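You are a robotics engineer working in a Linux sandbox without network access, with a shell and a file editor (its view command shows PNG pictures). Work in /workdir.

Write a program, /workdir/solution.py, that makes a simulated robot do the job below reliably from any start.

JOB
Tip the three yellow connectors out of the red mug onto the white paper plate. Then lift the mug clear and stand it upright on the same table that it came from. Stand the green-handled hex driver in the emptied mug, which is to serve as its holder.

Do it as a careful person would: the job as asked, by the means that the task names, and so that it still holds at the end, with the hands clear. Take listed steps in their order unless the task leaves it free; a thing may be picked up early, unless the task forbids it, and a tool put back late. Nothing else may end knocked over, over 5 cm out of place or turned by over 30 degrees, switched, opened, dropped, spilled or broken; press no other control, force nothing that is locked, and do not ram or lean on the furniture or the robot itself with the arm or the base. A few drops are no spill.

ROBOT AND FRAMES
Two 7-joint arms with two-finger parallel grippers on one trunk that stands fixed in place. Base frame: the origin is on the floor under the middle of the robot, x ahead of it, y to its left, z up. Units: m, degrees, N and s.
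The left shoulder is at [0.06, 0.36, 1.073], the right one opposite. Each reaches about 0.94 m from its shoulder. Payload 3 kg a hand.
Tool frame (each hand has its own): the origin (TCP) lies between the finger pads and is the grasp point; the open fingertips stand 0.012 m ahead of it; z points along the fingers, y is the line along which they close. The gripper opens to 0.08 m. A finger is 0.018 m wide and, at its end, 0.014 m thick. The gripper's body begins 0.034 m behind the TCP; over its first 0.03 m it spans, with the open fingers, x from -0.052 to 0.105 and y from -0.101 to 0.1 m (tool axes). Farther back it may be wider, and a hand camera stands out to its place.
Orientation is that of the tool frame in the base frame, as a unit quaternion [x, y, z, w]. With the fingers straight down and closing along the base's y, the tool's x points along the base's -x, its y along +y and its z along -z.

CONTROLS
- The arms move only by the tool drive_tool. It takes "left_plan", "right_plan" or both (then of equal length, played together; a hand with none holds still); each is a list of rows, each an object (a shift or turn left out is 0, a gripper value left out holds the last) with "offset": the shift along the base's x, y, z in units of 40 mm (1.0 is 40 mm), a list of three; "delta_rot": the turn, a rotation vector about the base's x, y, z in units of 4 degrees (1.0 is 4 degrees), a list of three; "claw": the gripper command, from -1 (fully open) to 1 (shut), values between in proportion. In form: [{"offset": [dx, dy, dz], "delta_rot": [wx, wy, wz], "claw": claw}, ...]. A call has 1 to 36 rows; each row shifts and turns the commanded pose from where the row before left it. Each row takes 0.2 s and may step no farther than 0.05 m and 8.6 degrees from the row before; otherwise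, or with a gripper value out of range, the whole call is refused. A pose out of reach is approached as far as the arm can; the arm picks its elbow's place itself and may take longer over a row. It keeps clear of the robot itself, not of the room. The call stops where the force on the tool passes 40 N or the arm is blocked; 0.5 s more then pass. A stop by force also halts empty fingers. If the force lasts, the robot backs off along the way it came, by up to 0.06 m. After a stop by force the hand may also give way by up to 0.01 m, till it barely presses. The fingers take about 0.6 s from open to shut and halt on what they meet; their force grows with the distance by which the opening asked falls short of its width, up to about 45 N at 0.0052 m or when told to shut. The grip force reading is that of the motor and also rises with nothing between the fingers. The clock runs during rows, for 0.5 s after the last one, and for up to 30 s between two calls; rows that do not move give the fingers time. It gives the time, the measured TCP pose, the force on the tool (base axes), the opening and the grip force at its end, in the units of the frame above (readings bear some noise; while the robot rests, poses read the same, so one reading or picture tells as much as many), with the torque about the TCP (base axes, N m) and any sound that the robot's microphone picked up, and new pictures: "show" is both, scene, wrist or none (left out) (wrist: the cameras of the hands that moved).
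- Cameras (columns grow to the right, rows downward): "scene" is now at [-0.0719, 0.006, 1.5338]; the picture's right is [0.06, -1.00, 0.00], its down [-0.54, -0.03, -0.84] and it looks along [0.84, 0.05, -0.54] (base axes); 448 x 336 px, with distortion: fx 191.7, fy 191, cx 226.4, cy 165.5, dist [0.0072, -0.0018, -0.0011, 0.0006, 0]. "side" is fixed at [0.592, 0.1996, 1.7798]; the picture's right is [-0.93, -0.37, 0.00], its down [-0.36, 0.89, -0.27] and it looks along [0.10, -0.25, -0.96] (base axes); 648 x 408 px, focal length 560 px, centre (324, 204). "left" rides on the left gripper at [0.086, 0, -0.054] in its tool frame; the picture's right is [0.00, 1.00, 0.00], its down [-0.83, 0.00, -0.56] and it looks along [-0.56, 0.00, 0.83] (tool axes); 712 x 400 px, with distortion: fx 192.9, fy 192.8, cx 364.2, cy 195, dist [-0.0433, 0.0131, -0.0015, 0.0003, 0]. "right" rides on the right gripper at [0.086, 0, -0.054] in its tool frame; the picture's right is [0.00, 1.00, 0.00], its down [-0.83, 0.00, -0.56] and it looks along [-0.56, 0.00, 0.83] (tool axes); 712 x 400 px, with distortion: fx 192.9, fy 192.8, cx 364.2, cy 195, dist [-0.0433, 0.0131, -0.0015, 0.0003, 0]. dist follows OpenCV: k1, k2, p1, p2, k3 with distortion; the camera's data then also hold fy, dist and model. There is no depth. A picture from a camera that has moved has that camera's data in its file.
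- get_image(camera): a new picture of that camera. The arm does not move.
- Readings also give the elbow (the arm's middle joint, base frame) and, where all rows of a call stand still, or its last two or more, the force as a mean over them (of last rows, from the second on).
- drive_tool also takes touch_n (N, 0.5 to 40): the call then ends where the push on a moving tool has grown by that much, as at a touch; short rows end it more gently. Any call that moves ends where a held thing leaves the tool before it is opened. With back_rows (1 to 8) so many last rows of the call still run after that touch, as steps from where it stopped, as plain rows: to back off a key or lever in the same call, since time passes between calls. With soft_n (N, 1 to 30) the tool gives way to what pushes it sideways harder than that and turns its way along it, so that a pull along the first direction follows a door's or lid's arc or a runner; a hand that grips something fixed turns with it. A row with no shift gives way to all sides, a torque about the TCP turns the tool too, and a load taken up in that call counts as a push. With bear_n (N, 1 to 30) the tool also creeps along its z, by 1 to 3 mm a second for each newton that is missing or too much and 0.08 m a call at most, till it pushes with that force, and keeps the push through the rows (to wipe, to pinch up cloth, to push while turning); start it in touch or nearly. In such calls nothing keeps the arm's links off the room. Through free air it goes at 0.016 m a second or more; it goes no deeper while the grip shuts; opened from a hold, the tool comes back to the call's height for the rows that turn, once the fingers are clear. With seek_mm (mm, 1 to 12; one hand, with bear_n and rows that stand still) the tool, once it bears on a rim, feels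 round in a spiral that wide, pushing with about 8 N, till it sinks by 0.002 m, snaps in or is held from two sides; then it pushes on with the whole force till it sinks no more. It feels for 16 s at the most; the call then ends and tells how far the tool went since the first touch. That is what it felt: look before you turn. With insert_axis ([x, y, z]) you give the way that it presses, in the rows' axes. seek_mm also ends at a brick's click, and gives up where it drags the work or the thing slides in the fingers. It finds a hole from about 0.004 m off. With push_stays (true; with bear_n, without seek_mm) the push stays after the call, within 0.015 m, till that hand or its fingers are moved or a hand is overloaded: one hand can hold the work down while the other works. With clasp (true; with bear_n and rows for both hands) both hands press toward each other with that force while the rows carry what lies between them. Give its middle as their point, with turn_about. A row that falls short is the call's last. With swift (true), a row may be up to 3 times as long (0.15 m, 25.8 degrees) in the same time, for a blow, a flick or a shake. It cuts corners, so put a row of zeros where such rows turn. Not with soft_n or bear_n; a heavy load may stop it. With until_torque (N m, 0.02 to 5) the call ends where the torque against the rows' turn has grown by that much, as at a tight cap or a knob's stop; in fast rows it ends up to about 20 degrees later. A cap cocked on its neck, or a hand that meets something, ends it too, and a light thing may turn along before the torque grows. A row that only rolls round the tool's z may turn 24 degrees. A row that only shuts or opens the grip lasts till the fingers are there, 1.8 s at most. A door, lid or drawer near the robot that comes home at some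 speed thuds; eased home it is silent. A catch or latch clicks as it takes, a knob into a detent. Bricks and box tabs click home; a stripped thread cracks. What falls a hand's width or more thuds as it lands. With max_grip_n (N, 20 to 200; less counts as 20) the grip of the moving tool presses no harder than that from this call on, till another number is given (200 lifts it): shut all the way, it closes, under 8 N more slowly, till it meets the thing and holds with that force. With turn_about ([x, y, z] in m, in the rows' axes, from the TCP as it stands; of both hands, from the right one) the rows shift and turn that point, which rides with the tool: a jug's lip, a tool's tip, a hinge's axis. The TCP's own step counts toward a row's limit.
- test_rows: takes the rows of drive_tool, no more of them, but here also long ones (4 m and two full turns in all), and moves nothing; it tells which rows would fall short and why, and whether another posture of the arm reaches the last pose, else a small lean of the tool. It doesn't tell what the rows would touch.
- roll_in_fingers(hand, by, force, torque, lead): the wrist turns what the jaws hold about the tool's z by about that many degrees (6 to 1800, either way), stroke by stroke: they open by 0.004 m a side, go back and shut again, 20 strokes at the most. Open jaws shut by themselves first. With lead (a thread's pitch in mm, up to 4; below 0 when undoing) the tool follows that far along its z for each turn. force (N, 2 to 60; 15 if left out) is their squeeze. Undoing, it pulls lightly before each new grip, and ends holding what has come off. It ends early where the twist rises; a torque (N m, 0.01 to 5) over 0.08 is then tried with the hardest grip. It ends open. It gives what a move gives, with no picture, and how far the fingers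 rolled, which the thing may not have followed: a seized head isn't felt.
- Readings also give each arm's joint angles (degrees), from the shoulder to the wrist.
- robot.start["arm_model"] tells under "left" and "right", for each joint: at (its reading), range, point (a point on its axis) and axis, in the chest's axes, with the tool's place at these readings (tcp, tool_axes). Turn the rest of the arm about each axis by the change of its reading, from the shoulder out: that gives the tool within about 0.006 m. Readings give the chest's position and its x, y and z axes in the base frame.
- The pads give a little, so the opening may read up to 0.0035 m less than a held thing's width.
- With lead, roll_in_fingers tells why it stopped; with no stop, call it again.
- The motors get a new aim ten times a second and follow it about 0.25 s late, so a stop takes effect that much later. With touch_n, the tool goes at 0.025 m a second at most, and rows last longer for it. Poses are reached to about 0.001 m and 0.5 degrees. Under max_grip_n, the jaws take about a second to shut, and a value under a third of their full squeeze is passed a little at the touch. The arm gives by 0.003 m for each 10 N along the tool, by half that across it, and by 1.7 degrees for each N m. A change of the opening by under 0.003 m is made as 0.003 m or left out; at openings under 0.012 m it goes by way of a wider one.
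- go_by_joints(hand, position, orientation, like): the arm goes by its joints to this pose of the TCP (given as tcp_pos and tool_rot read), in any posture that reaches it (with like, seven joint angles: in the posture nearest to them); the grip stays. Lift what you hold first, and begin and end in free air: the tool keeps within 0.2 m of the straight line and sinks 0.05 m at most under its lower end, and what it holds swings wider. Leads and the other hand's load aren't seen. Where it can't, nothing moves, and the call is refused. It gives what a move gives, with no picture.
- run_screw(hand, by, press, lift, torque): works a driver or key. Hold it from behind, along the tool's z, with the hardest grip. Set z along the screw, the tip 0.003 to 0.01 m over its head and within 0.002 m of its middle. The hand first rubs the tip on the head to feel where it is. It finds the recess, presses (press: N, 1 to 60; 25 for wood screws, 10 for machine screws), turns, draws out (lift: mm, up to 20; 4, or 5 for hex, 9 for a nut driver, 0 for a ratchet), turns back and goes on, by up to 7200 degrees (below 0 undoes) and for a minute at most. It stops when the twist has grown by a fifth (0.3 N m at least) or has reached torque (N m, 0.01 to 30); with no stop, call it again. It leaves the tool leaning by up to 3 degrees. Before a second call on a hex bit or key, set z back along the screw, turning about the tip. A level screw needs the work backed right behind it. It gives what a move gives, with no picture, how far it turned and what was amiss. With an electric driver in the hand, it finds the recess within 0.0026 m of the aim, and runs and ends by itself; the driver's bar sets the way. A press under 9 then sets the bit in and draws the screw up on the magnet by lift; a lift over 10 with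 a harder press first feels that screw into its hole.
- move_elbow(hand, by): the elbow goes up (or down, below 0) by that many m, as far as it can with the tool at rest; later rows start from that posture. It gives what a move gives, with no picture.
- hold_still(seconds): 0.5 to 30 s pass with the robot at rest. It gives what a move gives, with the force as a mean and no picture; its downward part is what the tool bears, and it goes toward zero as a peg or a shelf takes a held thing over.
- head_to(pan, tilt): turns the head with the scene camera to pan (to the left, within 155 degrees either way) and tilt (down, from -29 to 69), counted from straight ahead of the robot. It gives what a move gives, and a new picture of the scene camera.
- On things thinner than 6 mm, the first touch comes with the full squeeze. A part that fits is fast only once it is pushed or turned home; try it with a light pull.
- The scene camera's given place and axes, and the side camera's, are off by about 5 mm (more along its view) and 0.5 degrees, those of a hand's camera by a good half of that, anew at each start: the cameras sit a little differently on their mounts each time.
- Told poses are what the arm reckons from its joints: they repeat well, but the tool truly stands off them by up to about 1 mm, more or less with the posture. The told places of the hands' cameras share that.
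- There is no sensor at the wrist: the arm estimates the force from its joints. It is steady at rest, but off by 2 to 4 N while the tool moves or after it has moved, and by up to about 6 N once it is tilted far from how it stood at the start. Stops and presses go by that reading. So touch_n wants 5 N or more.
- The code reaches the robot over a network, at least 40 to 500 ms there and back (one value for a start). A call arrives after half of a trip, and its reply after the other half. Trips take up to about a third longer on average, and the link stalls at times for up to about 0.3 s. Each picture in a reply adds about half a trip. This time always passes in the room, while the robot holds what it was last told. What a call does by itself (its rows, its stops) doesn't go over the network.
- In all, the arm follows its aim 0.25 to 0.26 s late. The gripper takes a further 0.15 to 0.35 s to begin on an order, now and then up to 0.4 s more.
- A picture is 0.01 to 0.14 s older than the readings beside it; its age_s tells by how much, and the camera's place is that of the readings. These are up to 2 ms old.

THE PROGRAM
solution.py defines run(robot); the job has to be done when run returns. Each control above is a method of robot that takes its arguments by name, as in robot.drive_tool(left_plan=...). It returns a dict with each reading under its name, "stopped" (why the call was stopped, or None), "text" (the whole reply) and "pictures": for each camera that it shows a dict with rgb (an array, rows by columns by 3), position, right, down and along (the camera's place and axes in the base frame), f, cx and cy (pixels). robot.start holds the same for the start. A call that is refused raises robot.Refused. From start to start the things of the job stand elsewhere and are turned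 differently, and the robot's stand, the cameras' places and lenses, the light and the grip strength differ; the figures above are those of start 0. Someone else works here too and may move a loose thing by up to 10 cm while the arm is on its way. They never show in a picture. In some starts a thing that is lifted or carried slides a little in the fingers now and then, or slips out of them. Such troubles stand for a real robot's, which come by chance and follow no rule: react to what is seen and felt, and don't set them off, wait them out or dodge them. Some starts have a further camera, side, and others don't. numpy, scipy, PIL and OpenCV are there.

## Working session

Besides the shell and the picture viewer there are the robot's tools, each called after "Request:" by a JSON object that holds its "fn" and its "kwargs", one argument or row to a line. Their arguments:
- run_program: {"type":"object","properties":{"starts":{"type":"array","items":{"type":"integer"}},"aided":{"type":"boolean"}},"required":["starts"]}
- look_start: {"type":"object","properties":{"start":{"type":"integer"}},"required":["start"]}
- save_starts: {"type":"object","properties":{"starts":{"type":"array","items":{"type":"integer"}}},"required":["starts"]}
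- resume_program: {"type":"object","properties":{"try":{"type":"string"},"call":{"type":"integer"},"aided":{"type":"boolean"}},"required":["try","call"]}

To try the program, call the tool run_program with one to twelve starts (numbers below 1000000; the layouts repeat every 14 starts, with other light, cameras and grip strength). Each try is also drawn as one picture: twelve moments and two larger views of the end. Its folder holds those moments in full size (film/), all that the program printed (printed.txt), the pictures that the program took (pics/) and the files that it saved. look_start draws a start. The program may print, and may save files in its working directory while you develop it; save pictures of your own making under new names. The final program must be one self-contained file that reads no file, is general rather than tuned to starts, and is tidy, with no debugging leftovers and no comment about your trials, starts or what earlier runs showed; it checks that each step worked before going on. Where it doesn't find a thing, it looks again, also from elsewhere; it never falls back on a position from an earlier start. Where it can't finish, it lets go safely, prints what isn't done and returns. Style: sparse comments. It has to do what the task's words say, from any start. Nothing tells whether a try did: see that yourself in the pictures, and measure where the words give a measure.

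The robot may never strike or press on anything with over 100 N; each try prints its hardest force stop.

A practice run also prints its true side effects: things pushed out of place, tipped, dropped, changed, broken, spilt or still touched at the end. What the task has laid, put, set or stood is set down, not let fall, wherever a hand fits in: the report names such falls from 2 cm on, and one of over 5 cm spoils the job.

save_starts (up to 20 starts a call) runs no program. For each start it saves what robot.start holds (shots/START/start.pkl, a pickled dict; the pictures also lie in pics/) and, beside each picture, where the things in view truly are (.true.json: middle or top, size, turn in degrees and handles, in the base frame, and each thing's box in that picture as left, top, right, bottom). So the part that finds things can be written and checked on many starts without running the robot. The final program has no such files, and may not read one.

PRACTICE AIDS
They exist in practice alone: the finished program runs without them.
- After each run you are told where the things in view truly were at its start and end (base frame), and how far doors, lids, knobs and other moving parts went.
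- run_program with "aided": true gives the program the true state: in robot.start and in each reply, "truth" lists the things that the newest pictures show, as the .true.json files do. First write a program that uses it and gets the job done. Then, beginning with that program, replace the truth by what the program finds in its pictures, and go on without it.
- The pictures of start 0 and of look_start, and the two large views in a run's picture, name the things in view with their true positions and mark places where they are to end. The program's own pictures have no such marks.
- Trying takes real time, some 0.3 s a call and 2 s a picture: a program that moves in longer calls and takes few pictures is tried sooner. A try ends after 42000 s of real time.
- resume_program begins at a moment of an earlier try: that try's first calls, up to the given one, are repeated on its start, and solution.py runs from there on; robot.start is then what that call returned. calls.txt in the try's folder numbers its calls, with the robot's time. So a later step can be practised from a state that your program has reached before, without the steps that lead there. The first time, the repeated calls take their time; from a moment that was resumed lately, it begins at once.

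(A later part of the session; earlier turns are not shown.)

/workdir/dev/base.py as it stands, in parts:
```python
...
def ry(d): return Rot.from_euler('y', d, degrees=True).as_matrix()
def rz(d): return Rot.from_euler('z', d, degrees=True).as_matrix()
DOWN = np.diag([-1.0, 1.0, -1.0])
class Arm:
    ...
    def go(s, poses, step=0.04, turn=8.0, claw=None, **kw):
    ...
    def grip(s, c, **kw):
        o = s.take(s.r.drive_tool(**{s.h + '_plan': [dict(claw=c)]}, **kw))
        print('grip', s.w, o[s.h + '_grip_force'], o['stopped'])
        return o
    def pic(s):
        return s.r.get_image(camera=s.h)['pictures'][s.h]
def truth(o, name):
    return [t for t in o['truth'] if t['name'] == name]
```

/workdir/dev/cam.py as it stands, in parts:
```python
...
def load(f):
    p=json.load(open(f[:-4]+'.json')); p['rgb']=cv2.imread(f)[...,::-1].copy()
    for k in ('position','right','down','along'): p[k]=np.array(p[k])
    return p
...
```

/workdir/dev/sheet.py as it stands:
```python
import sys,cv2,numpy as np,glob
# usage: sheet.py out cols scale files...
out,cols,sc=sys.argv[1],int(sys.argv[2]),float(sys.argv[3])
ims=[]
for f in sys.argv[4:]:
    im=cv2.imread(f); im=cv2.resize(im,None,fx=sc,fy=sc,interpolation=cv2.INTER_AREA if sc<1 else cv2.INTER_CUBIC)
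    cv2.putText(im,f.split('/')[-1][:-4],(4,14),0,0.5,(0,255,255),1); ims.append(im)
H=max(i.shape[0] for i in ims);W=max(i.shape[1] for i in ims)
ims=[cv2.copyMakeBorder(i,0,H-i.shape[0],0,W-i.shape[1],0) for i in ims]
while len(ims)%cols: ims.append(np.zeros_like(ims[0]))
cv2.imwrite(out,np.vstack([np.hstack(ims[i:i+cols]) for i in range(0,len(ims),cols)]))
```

View /workdir/view/a.png

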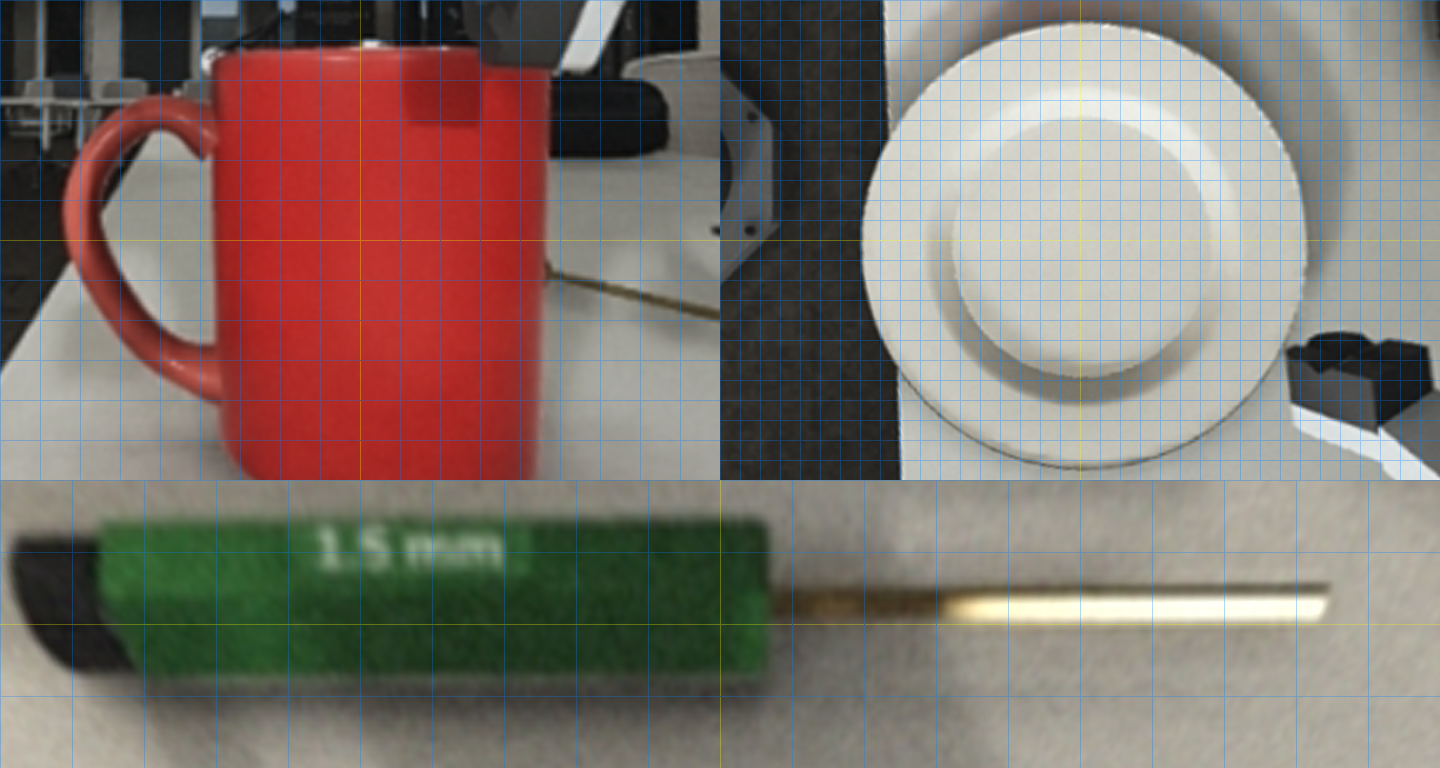

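```bash
cd /workdir; cat > dev/kin.py <<'E'
import numpy as np, pickle, sys
sys.path.insert(0,'/workdir/dev')
from base import *
st=pickle.load(open('/workdir/shots/0/start.pkl','rb'))
class K:
    def __init__(s,h):
        m=st['arm_model'][h]; s.at=np.array(m['at']); s.rng=np.array(m['range']); s.pt=np.array(m['point'])+[0,0,1.073]; s.ax=np.array(m['axis'])
        s.ax/=np.linalg.norm(s.ax,axis=1)[:,None]
        s.tcp=np.array(m['tcp'])+[0,0,1.073]; s.R=Rot.from_matrix(np.array(m['tool_axes']).T).as_matrix()
    def fk(s,q):
        R=np.eye(3); t=np.zeros(3); P=[];A=[]
        Rs=Rot.from_rotvec(s.ax*np.radians(q-s.at)[:,None]).as_matrix()
        for i in range(7):
            P.append(R@s.pt[i]+t); A.append(R@s.ax[i])
            t=t+R@(s.pt[i]-Rs[i]@s.pt[i]); R=R@Rs[i]
        return R@s.tcp+t,R@s.R,np.array(P),np.array(A)
    def ik(s,q,p,R,it=12):
        q=np.array(q,float); mid=s.rng.mean(1); half=(s.rng[:,1]-s.rng[:,0])/2
        for _ in range(it):
            p0,R0,P,A=s.fk(q)
            e=np.r_[p-p0,0.3*Rot.from_matrix(R@R0.T).as_rotvec()]
            J=np.vstack([np.cross(A,p0-P).T,0.3*A.T])
            Ji=J.T@np.linalg.inv(J@J.T+1e-4*np.eye(6))
            g=-((q-mid)/half)**5*0.1; g[2]-=0.02*np.radians(q[2])
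            dq=Ji@e+(np.eye(7)-np.linalg.pinv(J)@J)@g
            dq*=min(1,0.2/np.abs(dq).max())
            q=np.clip(q+np.degrees(dq),s.rng[:,0],s.rng[:,1])
        p0,R0,P,A=s.fk(q)
        return q,np.linalg.norm(p-p0),np.degrees(Rot.from_matrix(R@R0.T).magnitude()),P
    def follow(s,q,poses,verbose=True):
        p,R,_,_=s.fk(q)
        for name,p1,R1 in poses:
            w=Rot.from_matrix(R1@R.T).as_rotvec(); n=int(max(1,np.linalg.norm(p1-p)/0.03,np.linalg.norm(w)/0.12))
            mq=0;me=0
            for i in range(1,n+1):
                q1,e,a,P=s.ik(q,p+(p1-p)*i/n,Rot.from_rotvec(w*i/n).as_matrix()@R,5); mq=max(mq,np.abs(q1-q).max()); me=max(me,e+a*.005); q=q1
            p,R=p1,R1
            if verbose and name: print(f'  {name:10s}',np.round(q).astype(int),'err %.3f maxdq %.0f'%(me,mq),'wrist',P[5].round(2),'elbow',P[3].round(2))
        return q
E
cat > dev/k1.py <<'E'
from kin import *
k=K('right')
def tool_in_mug(al,camup,g=(0.069,0.070)):
    # mug frame: x away from handle, z up
    R=ry(-(90-al))@DOWN
    if camup: R=R@rz(-180)
    return np.array([-g[0],0,g[1]]),R
for mug,plate in [((0.711,0.07),(0.748,-0.133)),((0.661,-0.03),(0.735,-0.366))]:
  for al,camup,psi in [(30,1,180),(30,1,-135),(30,1,-90),(30,1,135),(45,0,-90),(45,0,-135),(45,0,180)]:
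    print(mug,plate,al,camup,psi)
    tp,tR=tool_in_mug(al,camup); m=np.array([*mug,0.74]); lip=np.array([0.039,0,0.095])
    ps=[]
    if camup: ps+=[('',m+tp+[-.05,0,.15],rz(90)@DOWN),('',m+tp+[-.05,0,.15],rz(179)@DOWN)]
    ps+=[('grasp',m+tp,tR)]
    d=np.array([np.cos(np.radians(psi)),np.sin(np.radians(psi)),0])
    L1=np.array([*plate,0.765])-0.01*d
    def pose(th,ps_,L): 
        Rm=rz(ps_)@ry(th); return L+Rm@(tp-lip),Rm@tR
    for f in np.linspace(0,1,7)[1:]:
        ps.append(('turn' if f in(0.5,1) else '',*pose(70*f,psi*f,(m+lip+[0,0,.05])*(1-f)+f*(L1+[0,0,.05]))))
    for th in (90,115,135): ps.append((str(th),*pose(th,psi,L1)))
    k.follow(k.at,ps)
E
cd dev; python3 k1.py
```

```text
(0.711, 0.07) (0.748, -0.133) 30 1 180
  grasp      [  66   52  -32   96 -101   21  -32] err 0.000 maxdq 20 wrist [0.5  0.02 0.98] elbow [ 0.22 -0.11  1.21]
  turn       [  22   71  -38   38 -107  -33  -99] err 0.355 maxdq 19 wrist [ 0.77 -0.24  1.11] elbow [ 0.38 -0.29  1.12]
  turn       [  33   80  -80   37  -93  -33 -178] err 0.408 maxdq 17 wrist [ 0.75 -0.2   1.14] elbow [ 0.37 -0.26  1.11]
  90         [  37   83  -82   35 -102  -33 -176] err 0.317 maxdq 8 wrist [ 0.74 -0.13  1.12] elbow [ 0.36 -0.23  1.1 ]
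  115        [  46   43  -32   96 -138    6 -192] err 0.022 maxdq 29 wrist [ 0.61 -0.15  1.06] elbow [ 0.28 -0.2   1.26]
  135        [  54   40  -31  114 -146   40 -180] err 0.000 maxdq 18 wrist [ 0.52 -0.13  1.  ] elbow [ 0.24 -0.18  1.27]
(0.711, 0.07) (0.748, -0.133) 30 1 -135
  grasp      [  66   52  -32   96 -101   21  -32] err 0.000 maxdq 20 wrist [0.5  0.02 0.98] elbow [ 0.22 -0.11  1.21]
  turn       [ 41  67  -4  40 -20  81 -69] err 0.000 maxdq 15 wrist [0.61 0.09 1.09] elbow [ 0.31 -0.15  1.12]
  turn       [ 22  50  -4  70   9  52 -30] err 0.000 maxdq 17 wrist [ 0.69 -0.13  1.1 ] elbow [ 0.33 -0.25  1.22]
  90         [ 10  42  11  97  24  16 -50] err 0.000 maxdq 19 wrist [ 0.62 -0.17  1.02] elbow [ 0.32 -0.3   1.25]
  115        [-35  63  63 113  28 -17 -89] err 0.000 maxdq 21 wrist [ 0.56 -0.2   0.99] elbow [ 0.35 -0.47  1.18]
  135        [-54  95  72 121  -5 -24 -93] err 0.000 maxdq 17 wrist [ 0.51 -0.25  0.92] elbow [ 0.31 -0.57  1.02]
(0.711, 0.07) (0.748, -0.133) 30 1 -90
  grasp      [  66   52  -32   96 -101   21  -32] err 0.000 maxdq 20 wrist [0.5  0.02 0.98] elbow [ 0.22 -0.11  1.21]
  turn       [ 42  44  -4  81 -27  55 -81] err 0.000 maxdq 8 wrist [0.56 0.04 1.09] elbow [ 0.27 -0.18  1.24]
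  turn       [ 19  44   4  78   8  54 -73] err 0.000 maxdq 6 wrist [ 0.66 -0.12  1.11] elbow [ 0.32 -0.26  1.24]
  90         [  4  45  15  87  27  44 -94] err 0.000 maxdq 11 wrist [ 0.66 -0.2   1.06] elbow [ 0.34 -0.32  1.24]
  115        [ -13   49   26   89   48   52 -119] err 0.000 maxdq 9 wrist [ 0.67 -0.29  1.03] elbow [ 0.35 -0.39  1.23]
  135        [ -22   58   30   85   57   65 -131] err 0.000 maxdq 7 wrist [ 0.68 -0.37  0.97] elbow [ 0.36 -0.44  1.18]
(0.711, 0.07) (0.748, -0.133) 30 1 135
  grasp      [  66   52  -32   96 -101   21  -32] err 0.000 maxdq 20 wrist [0.5  0.02 0.98] elbow [ 0.22 -0.11  1.21]
  turn       [  15   64  -10   41 -147  -33  -68] err 0.268 maxdq 19 wrist [ 0.76 -0.22  1.11] elbow [ 0.37 -0.29  1.14]
  turn       [  33   80  -85   40  -92  -33 -138] err 0.442 maxdq 21 wrist [ 0.75 -0.22  1.17] elbow [ 0.37 -0.26  1.12]
  90         [  39   91 -110   32  -97  -33 -123] err 0.412 maxdq 12 wrist [ 0.72 -0.09  1.13] elbow [ 0.36 -0.22  1.1 ]
  115        [  51   99 -126   35 -105  -33 -109] err 0.430 maxdq 9 wrist [0.64 0.06 1.1 ] elbow [ 0.31 -0.15  1.07]
  135        [  62   99 -124   44 -128  -33  -96] err 0.504 maxdq 12 wrist [0.59 0.12 1.13] elbow [ 0.27 -0.11  1.07]
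(0.711, 0.07) (0.748, -0.133) 45 0 -90
  grasp      [ 65  51 -35  99 -63   7 111] err 0.000 maxdq 11 wrist [ 0.52 -0.01  0.98] elbow [ 0.22 -0.12  1.22]
  turn       [ 43  45 -10  80  -4  54  83] err 0.000 maxdq 8 wrist [0.58 0.02 1.09] elbow [ 0.28 -0.18  1.24]
  turn       [25 43 -8 82 38 52 87] err 0.000 maxdq 7 wrist [ 0.66 -0.15  1.1 ] elbow [ 0.31 -0.25  1.25]
  90         [12 45  1 86 57 53 65] err 0.000 maxdq 11 wrist [ 0.67 -0.22  1.05] elbow [ 0.34 -0.3   1.24]
  115        [-3 50  8 85 73 70 48] err 0.000 maxdq 7 wrist [ 0.68 -0.32  1.  ] elbow [ 0.36 -0.36  1.21]
  135        [-11  61  12  79  79  85  42] err 0.000 maxdq 8 wrist [ 0.69 -0.39  0.92] elbow [ 0.37 -0.4   1.16]
(0.711, 0.07) (0.748, -0.133) 45 0 -135
  grasp      [ 65  51 -35  99 -63   7 111] err 0.000 maxdq 11 wrist [ 0.52 -0.01  0.98] elbow [ 0.22 -0.12  1.22]
  turn       [ 45  60 -19  53   7  70 100] err 0.000 maxdq 8 wrist [0.63 0.05 1.1 ] elbow [ 0.3  -0.16  1.16]
  turn       [ 48  52 -38  81  60  43 119] err 0.010 maxdq 7 wrist [ 0.65 -0.12  1.08] elbow [ 0.29 -0.18  1.22]
  90         [ 37  44 -20  94  96  26  78] err 0.000 maxdq 25 wrist [ 0.62 -0.14  1.03] elbow [ 0.3  -0.22  1.25]
  115        [ 24  37 -12 108 134  46  32] err 0.000 maxdq 20 wrist [ 0.59 -0.23  1.01] elbow [ 0.3  -0.27  1.28]
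  135        [ 13  40  -6 117 142  74  17] err 0.000 maxdq 14 wrist [ 0.55 -0.3   0.94] elbow [ 0.32 -0.31  1.26]
(0.711, 0.07) (0.748, -0.133) 45 0 180
  grasp      [ 65  51 -35  99 -63   7 111] err 0.000 maxdq 11 wrist [ 0.52 -0.01  0.98] elbow [ 0.22 -0.12  1.22]
  turn       [-18  54  47  83 -32  56 -58] err 0.000 maxdq 10 wrist [ 0.68 -0.22  1.09] elbow [ 0.35 -0.39  1.21]
  turn       [  -5   49   28   82  -47   35 -134] err 0.000 maxdq 6 wrist [ 0.68 -0.2   1.07] elbow [ 0.35 -0.34  1.23]
  90         [ 15  43  -2  93 -89   9 -81] err 0.000 maxdq 36 wrist [ 0.65 -0.22  1.03] elbow [ 0.33 -0.29  1.25]
  115        [  20   36    1  108 -146   38  -21] err 0.000 maxdq 34 wrist [ 0.57 -0.16  1.02] elbow [ 0.3  -0.27  1.28]
  135        [  28   38   -2  120 -152   70   -9] err 0.000 maxdq 16 wrist [ 0.49 -0.15  0.95] elbow [ 0.29 -0.24  1.27]
(0.661, -0.03) (0.735, -0.366) 30 1 180
  grasp      [  55   36  -19  118 -125   33  -17] err 0.000 maxdq 26 wrist [ 0.45 -0.06  0.99] elbow [ 0.22 -0.17  1.28]
  turn       [  -4   71   -6   28 -148  -33  -98] err 0.438 maxdq 17 wrist [ 0.77 -0.43  1.13] elbow [ 0.38 -0.39  1.1 ]
  turn       [  13   79  -84   29  -98  -33 -190] err 0.462 maxdq 23 wrist [ 0.77 -0.39  1.18] elbow [ 0.38 -0.37  1.12]
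  90         [ -13   88  -81    6 -115  -33 -163] err 0.495 maxdq 27 wrist [ 0.74 -0.56  1.1 ] elbow [ 0.35 -0.51  1.07]
  115        [ -80   84 -121    6 -151  -33  -75] err 1.809 maxdq 31 wrist [ 0.14 -1.06  1.17] elbow [ 0.04 -0.68  1.15]
  135        [-131   53 -136    6 -162  -33  -26] err 2.253 maxdq 26 wrist [-0.32 -0.75  1.52] elbow [-0.12 -0.49  1.31]
(0.661, -0.03) (0.735, -0.366) 30 1 -135
  grasp      [  55   36  -19  118 -125   33  -17] err 0.000 maxdq 26 wrist [ 0.45 -0.06  0.99] elbow [ 0.22 -0.17  1.28]
  turn       [ 33  36  -5  95 -27  55 -68] err 0.000 maxdq 7 wrist [ 0.58 -0.08  1.09] elbow [ 0.28 -0.23  1.28]
  turn       [  5  38  -3  90  12  45 -51] err 0.000 maxdq 4 wrist [ 0.67 -0.33  1.1 ] elbow [ 0.32 -0.34  1.27]
  90         [-13  35  14 106  37  23 -79] err 0.000 maxdq 17 wrist [ 0.62 -0.36  1.04] elbow [ 0.31 -0.39  1.28]
  115        [ -44   40   43  113   77   21 -132] err 0.000 maxdq 19 wrist [ 0.58 -0.42  1.04] elbow [ 0.28 -0.49  1.28]
  135        [ -57   47   46  116   91   38 -157] err 0.000 maxdq 15 wrist [ 0.55 -0.5   0.99] elbow [ 0.26 -0.55  1.25]
(0.661, -0.03) (0.735, -0.366) 30 1 -90
  grasp      [  55   36  -19  118 -125   33  -17] err 0.000 maxdq 26 wrist [ 0.45 -0.06  0.99] elbow [ 0.22 -0.17  1.28]
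  turn       [ 33  26  -7 114 -35  38 -81] err 0.000 maxdq 12 wrist [ 0.53 -0.13  1.08] elbow [ 0.24 -0.25  1.32]
  turn       [  3  33   1  97  12  50 -94] err 0.000 maxdq 7 wrist [ 0.65 -0.32  1.11] elbow [ 0.3  -0.35  1.29]
  90         [ -11   38    9   95   31   54 -114] err 0.000 maxdq 10 wrist [ 0.65 -0.4   1.07] elbow [ 0.32 -0.4   1.27]
  115        [ -25   47   14   86   45   72 -128] err 0.000 maxdq 7 wrist [ 0.67 -0.52  1.04] elbow [ 0.33 -0.46  1.23]
  135        [ -32   61   17   73   52   88 -132] err 0.000 maxdq 9 wrist [ 0.67 -0.6   0.97] elbow [ 0.34 -0.51  1.16]
(0.661, -0.03) (0.735, -0.366) 30 1 135
  grasp      [  55   36  -19  118 -125   33  -17] err 0.000 maxdq 26 wrist [ 0.45 -0.06  0.99] elbow [ 0.22 -0.17  1.28]
  turn       [  -6   50    3   69 -153  -33  -86] err 0.201 maxdq 14 wrist [ 0.73 -0.41  1.09] elbow [ 0.35 -0.39  1.21]
  turn       [  16   78  -85   39  -95  -33 -158] err 0.486 maxdq 20 wrist [ 0.76 -0.43  1.2 ] elbow [ 0.38 -0.35  1.13]
  90         [  31   77  -74   54 -124  -33 -150] err 0.412 maxdq 18 wrist [ 0.76 -0.33  1.12] elbow [ 0.37 -0.27  1.12]
  115        [  58   80  -76   84 -138  -30 -135] err 0.095 maxdq 13 wrist [ 0.68 -0.22  1.04] elbow [ 0.3  -0.14  1.11]
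  135        [  71   99  -86   88 -142  -29 -109] err 0.054 maxdq 16 wrist [ 0.63 -0.13  0.98] elbow [ 0.24 -0.09  1.02]
(0.661, -0.03) (0.735, -0.366) 45 0 -90
  grasp      [  38   34   -7  115 -111   21  119] err 0.106 maxdq 22 wrist [ 0.49 -0.09  1.01] elbow [ 0.26 -0.22  1.29]
  turn       [ 21  26   3 112 -17  40  81] err 0.000 maxdq 11 wrist [ 0.55 -0.15  1.09] elbow [ 0.26 -0.28  1.32]
  turn       [-1 34  2 96 30 54 71] err 0.000 maxdq 8 wrist [ 0.65 -0.36  1.11] elbow [ 0.3  -0.36  1.29]
  90         [-13  42   7  91  46  64  55] err 0.000 maxdq 9 wrist [ 0.66 -0.44  1.06] elbow [ 0.33 -0.41  1.26]
  115        [-25  53  10  80  57  84  47] err 0.000 maxdq 7 wrist [ 0.67 -0.55  1.  ] elbow [ 0.34 -0.47  1.2 ]
  135        [-31  69  13  64  63 101  48] err 0.000 maxdq 9 wrist [ 0.67 -0.62  0.92] elbow [ 0.35 -0.51  1.11]
(0.661, -0.03) (0.735, -0.366) 45 0 -135
  grasp      [  38   34   -7  115 -111   21  119] err 0.106 maxdq 22 wrist [ 0.49 -0.09  1.01] elbow [ 0.26 -0.22  1.29]
  turn       [30 34 -7 97 -8 49 98] err 0.000 maxdq 8 wrist [ 0.59 -0.11  1.1 ] elbow [ 0.28 -0.24  1.29]
  turn       [ 20  37 -22  97  50  39 102] err 0.000 maxdq 7 wrist [ 0.65 -0.33  1.09] elbow [ 0.31 -0.3   1.28]
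  90         [  5  35  -7 105  84  34  64] err 0.000 maxdq 20 wrist [ 0.62 -0.37  1.05] elbow [ 0.31 -0.35  1.29]
  115        [-11  34   0 113 108  55  33] err 0.000 maxdq 13 wrist [ 0.57 -0.46  1.01] elbow [ 0.3  -0.41  1.29]
  135        [-22  41   3 115 113  78  21] err 0.000 maxdq 12 wrist [ 0.53 -0.52  0.94] elbow [ 0.31 -0.46  1.26]
(0.661, -0.03) (0.735, -0.366) 45 0 180
  grasp      [  38   34   -7  115 -111   21  119] err 0.106 maxdq 22 wrist [ 0.49 -0.09  1.01] elbow [ 0.26 -0.22  1.29]
  turn       [   9   70  -36   30 -134  -33   83] err 0.462 maxdq 16 wrist [ 0.77 -0.37  1.16] elbow [ 0.38 -0.36  1.12]
  turn       [  16   76  -72   36 -103  -33  -19] err 0.395 maxdq 18 wrist [ 0.77 -0.4   1.17] elbow [ 0.38 -0.35  1.13]
  90         [ -13   40    7   94 -123   -3  -66] err 0.040 maxdq 52 wrist [ 0.65 -0.44  1.06] elbow [ 0.32 -0.41  1.26]
  115        [ -52   44   50  120 -164   39  -36] err 0.081 maxdq 30 wrist [ 0.55 -0.42  1.01] elbow [ 0.27 -0.52  1.26]
  135        [ -42   40   38  134 -164   71  -19] err 0.209 maxdq 17 wrist [ 0.47 -0.39  0.95] elbow [ 0.28 -0.49  1.27]
```

```bash
cd /workdir; cat > dev/e2.py <<'E'
def run(robot):
    L, a = Arm(robot, 'left'), Arm(robot, 'right')
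    m = truth(robot.start, 'mug')[0]; c = np.array(m['centre']) + [0.019, 0, 0]; c[2] = 0.74
    pl = np.array(truth(robot.start, 'paper plate')[0]['centre'])
    def tr(tag):
        o = robot.get_image(camera='side')
        print(tag, [(t['name'][:5], t['centre'], t['yaw'], t['tilt']) for t in o['truth'] if t['name'] in ('mug', 'power connector')])
    L.go([(np.array([0.55, 0.35, 1.0]), rz(-45) @ DOWN)])
    al = 35
    tR = ry(-(90 - al)) @ DOWN @ rz(180); tp = np.array([-0.067, 0, 0.072]); lip = np.array([0.039, 0, 0.095])
    a.go([(c + tp + [-0.05, -0.1, 0.2], rz(90) @ DOWN), (c + tp + [-0.05, 0, 0.17], rz(179) @ ry(20) @ DOWN)]); a.pic()
    a.go([(c + tp - 0.06 * tR[:, 2], tR)], claw=0); a.pic()
    a.go([(c + tp, tR)], step=0.015); a.pic()
    a.grip(1, max_grip_n=200); a.pic(); tr('grip')
    print(robot.hold_still(seconds=1)['right_mean force'])
    a.go([(c + tp + [0, 0, 0.04], tR)], step=0.01); tr('lift')
    o = robot.hold_still(seconds=3); print(o['right_mean force'], o['right_torque']); tr('wait'); a.pic(); L.pic()
    psi = -90; d = rz(psi)[:, 0]
    L1 = np.array([pl[0], pl[1], 0.768]) - 0.0 * d
    def pose(th, ps, Lp):
        Rm = rz(ps) @ ry(th); return Lp + Rm @ (tp - lip), Rm @ tR
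    def low(th): return max(0, 0.095 * np.cos(np.radians(th)))
    ps = []
    for f in np.linspace(0, 1, 7)[1:]:
        Lp = (c + lip) * (1 - f) + f * L1; Lp[2] = 0.78 + low(70 * f)
        ps.append(pose(70 * f, psi * f, Lp))
    a.go(ps, step=0.025, turn=6); tr('70'); a.pic()
    for th in (90, 100, 105, 110, 115, 120, 125, 130):
        a.go([pose(th, psi, L1)], step=0.01, turn=2); tr(th)
        if th % 10 == 0: a.pic()
    a.go([pose(130, psi, L1 + [0, 0, 0.04])], step=0.01); tr('up'); a.pic()
    a.go([pose(70, psi, L1 + [0, 0, 0.05])] + ps[::-1] + [(c + tp + [0, 0, 0.02], tR)]); tr('back')
    o = a.go([(c + tp - [0, 0, 0.01], tR)], step=0.004, touch_n=5); tr('down')
    a.grip(0); a.go([(c + tp - 0.06 * tR[:, 2], tR)], step=0.015); tr('end'); a.pic()
E
cat dev/base.py dev/e2.py > solution.py
```

```text
(no output)
```

Request:
{"fn": "run_program", "kwargs": {
  "starts": [0],
  "aided": true
}}

```text
start 0: the program ran to its end; ended at 57 s after 52 calls; force stops 0; side effects: none; picture: runs/003_start0/film.png
truly, at the start (base frame, m): mug middle [0.692, 0.07, 0.787], turned 180.0 degrees; paper plate middle [0.712, -0.14, 0.749], turned -76.0 degrees; power connector middle [0.696, 0.062, 0.751], turned 0.0 degrees; power connector middle [0.724, 0.062, 0.751], turned 0.0 degrees; power connector middle [0.71, 0.085, 0.751], turned 0.0 degrees; second window-side table top top [0.975, 0.413, 0.74], turned -88.0 degrees; hex driver middle [0.811, 0.21, 0.748], turned -59.0 degrees
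truly, at the end (base frame, m): mug middle [0.7, 0.071, 0.787], turned 180.0 degrees; paper plate middle [0.712, -0.14, 0.749], turned -76.0 degrees; power connector middle [0.72, -0.19, 0.749], turned 103.0 degrees; power connector middle [0.705, -0.177, 0.753], turned 76.0 degrees; power connector middle [0.689, -0.198, 0.749], turned 70.0 degrees; second window-side table top top [0.975, 0.413, 0.74], turned -88.0 degrees; hex driver middle [0.811, 0.21, 0.748], turned -59.0 degrees; tool pouch middle [0.937, 0.023, 0.791], turned 90.0 degrees; slim can middle [0.832, 0.566, 0.807], turned 55.0 degrees
, ('power', [0.72, -0.19, 0.749], 103.0, 180), ('power', [0.705, -0.177, 0.753], 76.0, 90), ('power', [0.689, -0.198, 0.749], 70.0, 180)]
right t 38.5 err [ 0.5  0.1 -0.7] 0.2 q [-37.2, 57.1, 49.9, 99.2, 35.6, 46.2, -120.1] w 0.0136 f [ 1.7 -0.7 -0.8] [-0.42, 0.06, 0.07]
120 [('mug', [0.712, -0.123, 0.837], -90.0, 120), ('power', [0.72, -0.19, 0.749], 103.0, 180), ('power', [0.705, -0.177, 0.753], 76.0, 90), ('power', [0.689, -0.198, 0.749], 70.0, 180)]
right t 40.2 err [-0.2 -0.1  0.4] 0.4 q [-39.9, 60.6, 51.3, 98.2, 37.0, 49.3, -123.2] w 0.0136 f [ 1.6 -0.5 -3.2] [-0.17, 0.02, 0.07]
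125 [('mug', [0.712, -0.129, 0.839], -90.0, 126), ('power', [0.72, -0.19, 0.749], 103.0, 180), ('power', [0.705, -0.177, 0.753], 76.0, 90), ('power', [0.689, -0.198, 0.749], 70.0, 180)]
right t 41.8 err [ 0.  -0.2 -0.3] 0.4 q [-41.6, 63.7, 51.8, 96.7, 37.6, 52.2, -125.1] w 0.0136 f [ 2.1 -1.3 -2.9] [-0.27, 0.1, 0.1]
130 [('mug', [0.712, -0.135, 0.838], -89.0, 130), ('power', [0.72, -0.19, 0.749], 103.0, 180), ('power', [0.705, -0.177, 0.753], 76.0, 90)]
right t 43.9 err [ 0.  -0.1 -0.1] 0.2 q [-43.6, 59.8, 54.3, 98.9, 38.9, 52.7, -123.3] w 0.0136 f [ 1.5 -2.  -3.4] [-0.13, 0.09, 0.04]
up [('mug', [0.712, -0.135, 0.879], -90.0, 130), ('power', [0.72, -0.19, 0.749], 103.0, 180), ('power', [0.705, -0.177, 0.753], 76.0, 90), ('power', [0.689, -0.198, 0.749], 70.0, 180)]
right t 50.6 err [-0.6  0.3 -0.8] 0.8 q [42.9, 43.0, -4.7, 98.4, -102.7, 29.3, -47.0] w 0.0136 f [ 2.8 -1.  -2.7] [0.19, 0.47, 0.1]
back [('mug', [0.698, 0.071, 0.804], 180.0, 1), ('power', [0.72, -0.19, 0.749], 103.0, 180), ('power', [0.705, -0.177, 0.753], 76.0, 90), ('power', [0.689, -0.198, 0.749], 70.0, 180)]
STOP stopped in row 7 (right hand): the force on the tool changed by as much as was asked; the commanded pose now lies on the row's line, as far along as the tool got
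right t 53.0 err [ 0.9  0.7 11.5] 0.6 q [43.4, 45.4, -5.0, 97.1, -105.5, 30.6, -43.6] w 0.0136 f [ 2.1  0.4 -3.3] [0.22, 0.25, -0.07]
down [('mug', [0.7, 0.071, 0.788], 180.0, 0), ('power', [0.72, -0.19, 0.749], 103.0, 180), ('power', [0.705, -0.177, 0.753], 76.0, 90), ('power', [0.689, -0.198, 0.749], 70.0, 180)]
grip 0.0399 0.1 None
right t 56.0 err [-0.4 -0.1 -0.7] 0.2 q [46.2, 36.3, -4.2, 107.7, -104.2, 33.2, -42.9] w 0.0399 f [1.7 0.  0.1] [0.16, 0.2, 0.07]
end [('mug', [0.7, 0.071, 0.787], 180.0, 0), ('power', [0.72, -0.19, 0.749], 103.0, 180), ('power', [0.705, -0.177, 0.753], 76.0, 90), ('power', [0.689, -0.198, 0.749], 70.0, 180)]
```

```bash
cd /workdir; head -32 runs/003_start0/printed.txt | cut -c1-220; python3 dev/sheet.py view/a.png 3 0.66 $(ls runs/003_start0/pics/*.png | grep -v 000_ | grep -v side)
```

```text
left t 1.9 err [-0.3  0.2  0.2] 0.2 q [6.3, -4.6, -5.1, 135.1, -0.4, 49.6, -43.8] w 0.0801 f [-0.4 -1.   0.1] [0.26, -0.01, 0.07]
right t 7.4 err [ 0.2 -0.2  0.7] 0.2 q [21.9, 24.0, 20.8, 105.0, -33.1, 41.4, -116.2] w 0.0801 f [0.3 0.3 0.4] [0.04, 0.04, 0.02]
right t 9.3 err [ 0.1  0.  -0.1] 0.2 q [45.8, 36.3, -3.8, 107.6, -104.1, 33.3, -43.5] w 0.0399 f [2.8 0.  0.5] [0.1, 0.25, -0.07]
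right t 11.0 err [-0.6  0.2 -0.4] 0.1 q [42.9, 45.4, -4.3, 97.2, -105.0, 30.7, -44.3] w 0.0399 f [1.7 0.8 1. ] [0.1, 0.28, -0.06]
grip 0.0136 44.7 None
grip [('mug', [0.692, 0.07, 0.787], 180.0, 0), ('power', [0.696, 0.062, 0.751], 0.0, 0), ('power', [0.724, 0.062, 0.751], 0.0, 0), ('power', [0.71, 0.085, 0.751], 0.0, 0)]
[2.06, 0.82, 0.36]
right t 16.4 err [ 0.  -1.3 -0.3] 0.3 q [42.4, 40.4, -4.2, 99.9, -101.8, 29.9, -48.9] w 0.0136 f [ 1.9 -0.3 -4.7] [0.12, 0.17, 0.04]
lift [('mug', [0.693, 0.069, 0.828], 180.0, 0), ('power', [0.697, 0.061, 0.792], 0.0, 0), ('power', [0.725, 0.061, 0.791], 0.0, 0), ('power', [0.711, 0.084, 0.792], 0.0, 0)]
[1.94, -0.24, -4.56] [0.11, 0.18, 0.03]
wait [('mug', [0.693, 0.069, 0.828], 180.0, 0), ('power', [0.697, 0.061, 0.791], 0.0, 0), ('power', [0.725, 0.061, 0.791], 0.0, 0), ('power', [0.711, 0.084, 0.791], 0.0, 0)]
right t 26.5 err [-0.2  0.9  0.3] 0.7 q [2.8, 38.3, 21.4, 93.1, 0.8, 45.8, -71.5] w 0.0136 f [ 1.1  0.6 -2.2] [-0.05, 0.18, 0.04]
70 [('mug', [0.712, -0.076, 0.844], 90.0, 70), ('power', [0.705, -0.051, 0.808], -103.0, 70), ('power', [0.705, -0.056, 0.792], -103.0, 70), ('power', [0.723, -0.055, 0.796], -54.0, 70)]
right t 29.8 err [ 0.6 -1.5 -0.2] 0.4 q [-14.6, 43.0, 34.1, 99.9, 20.3, 37.1, -95.0] w 0.0136 f [ 0.  -0.6 -1.4] [-0.16, -0.05, 0.02]
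90 [('mug', [0.712, -0.092, 0.819], -70.0, 91), ('power', [0.708, -0.056, 0.793], 170.0, 92), ('power', [0.707, -0.055, 0.777], 170.0, 92), ('power', [0.725, -0.055, 0.783], 13.0, 92)]
right t 32.0 err [0.  0.7 0.1] 0.4 q [-23.2, 46.2, 40.8, 100.6, 26.7, 38.8, -104.5] w 0.0136 f [ 1.7 -0.3 -1.9] [-0.19, 0.1, 0.04]
100 [('mug', [0.712, -0.1, 0.827], -88.0, 100), ('power', [0.707, -0.06, 0.807], 137.0, 101), ('power', [0.706, -0.057, 0.791], 137.0, 101), ('power', [0.723, -0.058, 0.797], 52.0, 102)]
right t 33.7 err [-0.1 -0.7 -0.6] 0.3 q [-27.8, 48.5, 44.0, 101.1, 30.0, 39.6, -109.5] w 0.0136 f [ 1.2  0.8 -2.2] [-0.27, 0.1, 0.0]
105 [('mug', [0.712, -0.107, 0.83], -90.0, 105), ('power', [0.707, -0.066, 0.814], 125.0, 107), ('power', [0.706, -0.061, 0.798], 125.0, 107), ('power', [0.724, -0.062, 0.803], 60.0, 107)]
right t 35.2 err [-0.6  0.6  0.4] 0.2 q [-31.3, 51.0, 46.4, 100.8, 32.2, 41.7, -113.1] w 0.0136 f [ 0.1 -1.4 -2.5] [-0.27, -0.05, -0.04]
110 [('mug', [0.711, -0.111, 0.834], -89.0, 110), ('power', [0.717, -0.185, 0.749], 96.0, 180), ('power', [0.706, -0.075, 0.801], 117.0, 113), ('power', [0.714, -0.105, 0.79], 76.0, 117)]
right t 37.0 err [ 0.1 -0.7  0.2] 0.1 q [-34.5, 53.8, 48.3, 100.2, 34.0, 43.8, -116.8] w 0.0136 f [ 0.5  0.3 -2.4] [-0.18, -0.05, -0.05]
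115 [('mug', [0.712, -0.118, 0.835], -89.0, 115), ('power', [0.72, -0.19, 0.749], 103.0, 180), ('power', [0.705, -0.177, 0.753], 76.0, 90), ('power', [0.689, -0.198, 0.749], 70.0, 180)]
right t 38.5 err [ 0.5  0.1 -0.7] 0.2 q [-37.2, 57.1, 49.9, 99.2, 35.6, 46.2, -120.1] w 0.0136 f [ 1.7 -0.7 -0.8] [-0.42, 0.06, 0.07]
120 [('mug', [0.712, -0.123, 0.837], -90.0, 120), ('power', [0.72, -0.19, 0.749], 103.0, 180), ('power', [0.705, -0.177, 0.753], 76.0, 90), ('power', [0.689, -0.198, 0.749], 70.0, 180)]
right t 40.2 err [-0.2 -0.1  0.4] 0.4 q [-39.9, 60.6, 51.3, 98.2, 37.0, 49.3, -123.2] w 0.0136 f [ 1.6 -0.5 -3.2] [-0.17, 0.02, 0.07]
125 [('mug', [0.712, -0.129, 0.839], -90.0, 126), ('power', [0.72, -0.19, 0.749], 103.0, 180), ('power', [0.705, -0.177, 0.753], 76.0, 90), ('power', [0.689, -0.198, 0.749], 70.0, 180)]
right t 41.8 err [ 0.  -0.2 -0.3] 0.4 q [-41.6, 63.7, 51.8, 96.7, 37.6, 52.2, -125.1] w 0.0136 f [ 2.1 -1.3 -2.9] [-0.27, 0.1, 0.1]
130 [('mug', [0.712, -0.135, 0.838], -89.0, 130), ('power', [0.72, -0.19, 0.749], 103.0, 180), ('power', [0.705, -0.177, 0.753], 76.0, 90)]
right t 43.9 err [ 0.  -0.1 -0.1] 0.2 q [-43.6, 59.8, 54.3, 98.9, 38.9, 52.7, -123.3] w 0.0136 f [ 1.5 -2.  -3.4] [-0.13, 0.09, 0.04]
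up [('mug', [0.712, -0.135, 0.879], -90.0, 130), ('power', [0.72, -0.19, 0.749], 103.0, 180), ('power', [0.705, -0.177, 0.753], 76.0, 90), ('power', [0.689, -0.198, 0.749], 70.0, 180)]
right t 50.6 err [-0.6  0.3 -0.8] 0.8 q [42.9, 43.0, -4.7, 98.4, -102.7, 29.3, -47.0] w 0.0136 f [ 2.8 -1.  -2.7] [0.19, 0.47, 0.1]
```

View /workdir/view/a.png

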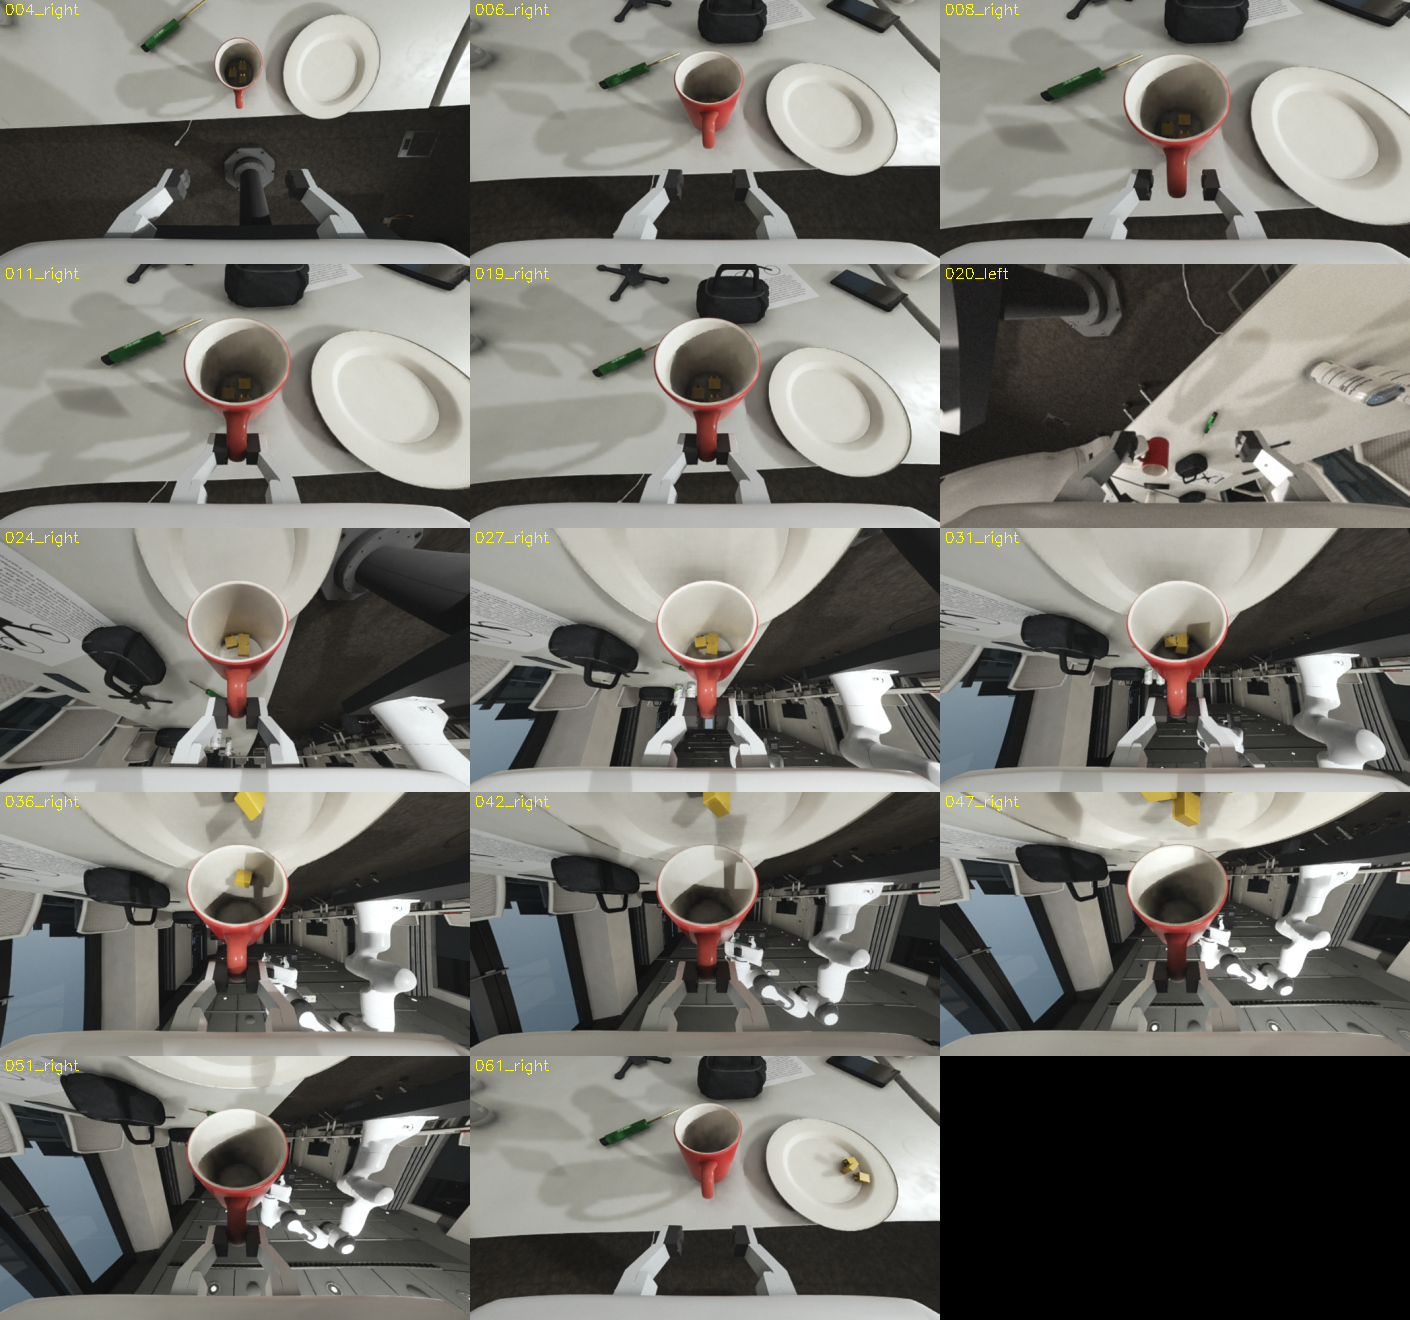

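```bash
cd /workdir; cat > dev/e3.py <<'E'
def run(robot):
    L, a = Arm(robot, 'left'), Arm(robot, 'right')
    m = truth(robot.start, 'mug')[0]; c = np.array(m['centre']) + [0.019, 0, 0]; c[2] = 0.74
    d = truth(robot.start, 'hex driver')[0]; dc = np.array(d['centre'])
    def tr(tag):
        o = robot.get_image(camera='side')
        print(tag, [(t['name'][:5], t['centre'], t['yaw'], t['tilt']) for t in o['truth'] if t['name'] in ('mug', 'hex driver')])
    L.go([(np.array([0.55, 0.12, 1.0]), DOWN)])
    a.go([(np.array([0.55, -0.13, 1.09]), rz(90) @ ry(-56) @ DOWN)]); a.pic(); print(L.p, L.R)
    L.go([(L.p, rz(-90) @ DOWN)]); a.pic(); print(L.p, L.R)
    L.go([(L.p, rz(-180) @ DOWN)]); a.pic(); print(L.p, L.R)
    L.go([(L.p, rz(-90) @ DOWN)]); 
    a.go([(np.array([0.6, -0.25, 1.0]), rz(70) @ ry(-20) @ DOWN)])
    t = rz(d['yaw'])[:, 0]; R = rz(d['yaw']) @ DOWN
    g = dc - 0.052 * t
    L.go([(np.array([g[0], g[1], 0.95]), R), (np.array([g[0], g[1], 0.775]), R)], claw=-0.2); L.pic()
    L.go([(np.array([g[0], g[1], 0.745]), R)], step=0.003, touch_n=5)
    L.go([(L.p + [0, 0, 0.0015], R)]); L.grip(1); L.pic(); tr('grip')
    L.go([(L.p + [0, 0, 0.05], R)], step=0.02); tr('lift'); L.pic()
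    az, lam = -70, 18
    u = rz(az)[:, 0]
    Rp = rz(az + 180) @ ry(90 - lam) @ DOWN
    tipl = np.array([-0.138, 0, 0.005])
    tip = c + [0, 0, 0.009] - 0.003 * u
    top = tip + [0, 0, 0.12]
    L.go([(L.p + [0, 0, 0.1], R), (np.array([c[0], c[1] + 0.1, 0.98]), rz(20) @ DOWN), (np.array([c[0], c[1] + 0.05, 1.0]), rz(az + 180) @ ry(30) @ DOWN), (top - Rp @ tipl, Rp)]); tr('over'); L.pic(); a.pic()
    L.go([(tip - Rp @ tipl, Rp)], step=0.012, touch_n=6); tr('in'); L.pic(); a.pic()
    L.grip(0.2); tr('open')
    L.go([(L.p - 0.07 * Rp[:, 2], Rp)], step=0.015); tr('away'); L.pic(); a.pic()
    robot.hold_still(seconds=20); tr('20s')
E
cat dev/base.py dev/e3.py > solution.py
```

```text
(no output)
```

Request:
{"fn": "run_program", "kwargs": {
  "starts": [0],
  "aided": true
}}

```text
start 0: the program ran to its end; ended at 66 s after 35 calls; force stops 0; side effects: none; picture: runs/004_start0/film.png
truly, at the start (base frame, m): mug middle [0.692, 0.07, 0.787], turned 180.0 degrees; paper plate middle [0.712, -0.14, 0.749], turned -76.0 degrees; power connector middle [0.696, 0.062, 0.751], turned 0.0 degrees; power connector middle [0.724, 0.062, 0.751], turned 0.0 degrees; power connector middle [0.71, 0.085, 0.751], turned 0.0 degrees; second window-side table top top [0.975, 0.413, 0.74], turned -88.0 degrees; hex driver middle [0.811, 0.21, 0.748], turned -59.0 degrees
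truly, at the end (base frame, m): mug middle [0.692, 0.07, 0.787], turned -180.0 degrees; paper plate middle [0.693, -0.148, 0.749], turned -89.0 degrees; power connector middle [0.696, 0.062, 0.751], turned 0.0 degrees; power connector middle [0.724, 0.062, 0.751], turned 0.0 degrees; power connector middle [0.71, 0.085, 0.751], turned 0.0 degrees; second window-side table top top [0.975, 0.413, 0.74], turned -88.0 degrees; hex driver middle [0.767, -0.035, 0.748], turned 166.0 degrees; tool pouch middle [0.937, 0.023, 0.791], turned 90.0 degrees
 2.82882602e-03 -8.00233668e-06 -9.99995999e-01]]
left t 11.3 err [-0.1  0.4  0. ] 0.2 q [9.3, 4.6, 16.9, 124.2, -1.5, 51.5, -152.7] w 0.0801 f [-0.4 -0.5  0.2] [0.13, 0.06, 0.13]
[0.5502 0.1201 0.9998] [[ 0.999996    0.00200199 -0.00199799]
 [ 0.00199799 -0.999996   -0.00200199]
 [-0.00200199  0.00199799 -0.999996  ]]
left t 14.7 err [0.2 0.3 0.4] 0.6 q [12.6, 4.5, 13.5, 124.1, -0.9, 51.6, -63.1] w 0.0801 f [-0.8  0.3 -0.2] [-0.04, -0.15, 0.12]
right t 16.6 err [0.2 0.2 0.1] 0.3 q [25.6, 2.2, -17.6, 129.8, 28.3, 41.9, -82.0] w 0.0801 f [0.  0.2 0.4] [-0.03, 0.01, -0.03]
left t 19.6 err [-0.3 -0.1 -0.7] 0.3 q [6.0, 55.6, 3.0, 77.6, -3.7, 46.9, -48.9] w 0.0479 f [ 0.1 -0.1 -0.9] [0.0, -0.13, 0.09]
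STOP stopped in row 10 (left hand): the force on the tool changed by as much as was asked; the commanded pose now lies on the row's line, as far along as the tool got
left t 22.6 err [0.2 0.1 8.1] 0.3 q [6.0, 58.2, 3.0, 76.2, -3.9, 45.7, -48.8] w 0.0479 f [-0.1 -0.7 -1.1] [0.04, -0.04, 0.2]
left t 23.5 err [-0.8 -0.3 -0.5] 0.5 q [5.8, 57.9, 3.3, 76.7, -3.5, 45.5, -48.7] w 0.0479 f [-0.4 -1.1 -1.5] [0.03, -0.11, 0.13]
grip 0.0161 45.4 None
grip [('mug', [0.692, 0.07, 0.787], 180.0, 0), ('hex d', [0.811, 0.21, 0.749], -58.0, 0)]
left t 27.1 err [ 0.1  0.3 -0.1] 0.4 q [5.7, 52.4, 3.5, 78.6, -3.8, 49.5, -48.9] w 0.0161 f [-0.4 -0.2 -1.6] [0.03, 0.01, 0.12]
lift [('mug', [0.692, 0.07, 0.787], 180.0, 0), ('hex d', [0.811, 0.209, 0.798], -59.0, 1)]
left t 34.5 err [ 0.1 -0.9  0.3] 0.5 q [11.4, 29.0, 8.2, 102.5, 99.3, 47.3, 49.9] w 0.0161 f [-0.4  0.9  0.3] [0.07, 0.21, 0.29]
over [('mug', [0.692, 0.07, 0.787], 180.0, 0), ('hex d', [0.722, 0.037, 0.947], 110.0, 80)]
STOP stopped in row 10 (left hand): the force on the tool changed by as much as was asked; the commanded pose now lies on the row's line, as far along as the tool got
left t 40.4 err [ 0.5 -1.1 20.7] 0.5 q [10.6, 39.4, 9.1, 99.8, 104.8, 47.7, 39.8] w 0.0161 f [-0.3  0.4  0. ] [0.09, 0.18, 0.32]
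in [('mug', [0.692, 0.07, 0.787], -180.0, 0), ('hex d', [0.722, 0.038, 0.847], 112.0, 80)]
grip 0.0322 0.0 None
open [('mug', [0.692, 0.07, 0.787], -180.0, 0), ('hex d', [0.765, -0.039, 0.752], 162.0, 154)]
left t 44.3 err [-0.6 -0.6 -0.2] 0.2 q [5.6, 31.5, 7.6, 109.8, 101.9, 53.0, 39.2] w 0.0322 f [-1.2 -0.3 -0.9] [0.03, 0.21, 0.32]
away [('mug', [0.692, 0.07, 0.787], -180.0, 0), ('hex d', [0.767, -0.035, 0.748], 166.0, 180)]
20s [('mug', [0.692, 0.07, 0.787], -180.0, 0), ('hex d', [0.767, -0.035, 0.748], 166.0, 180)]
```

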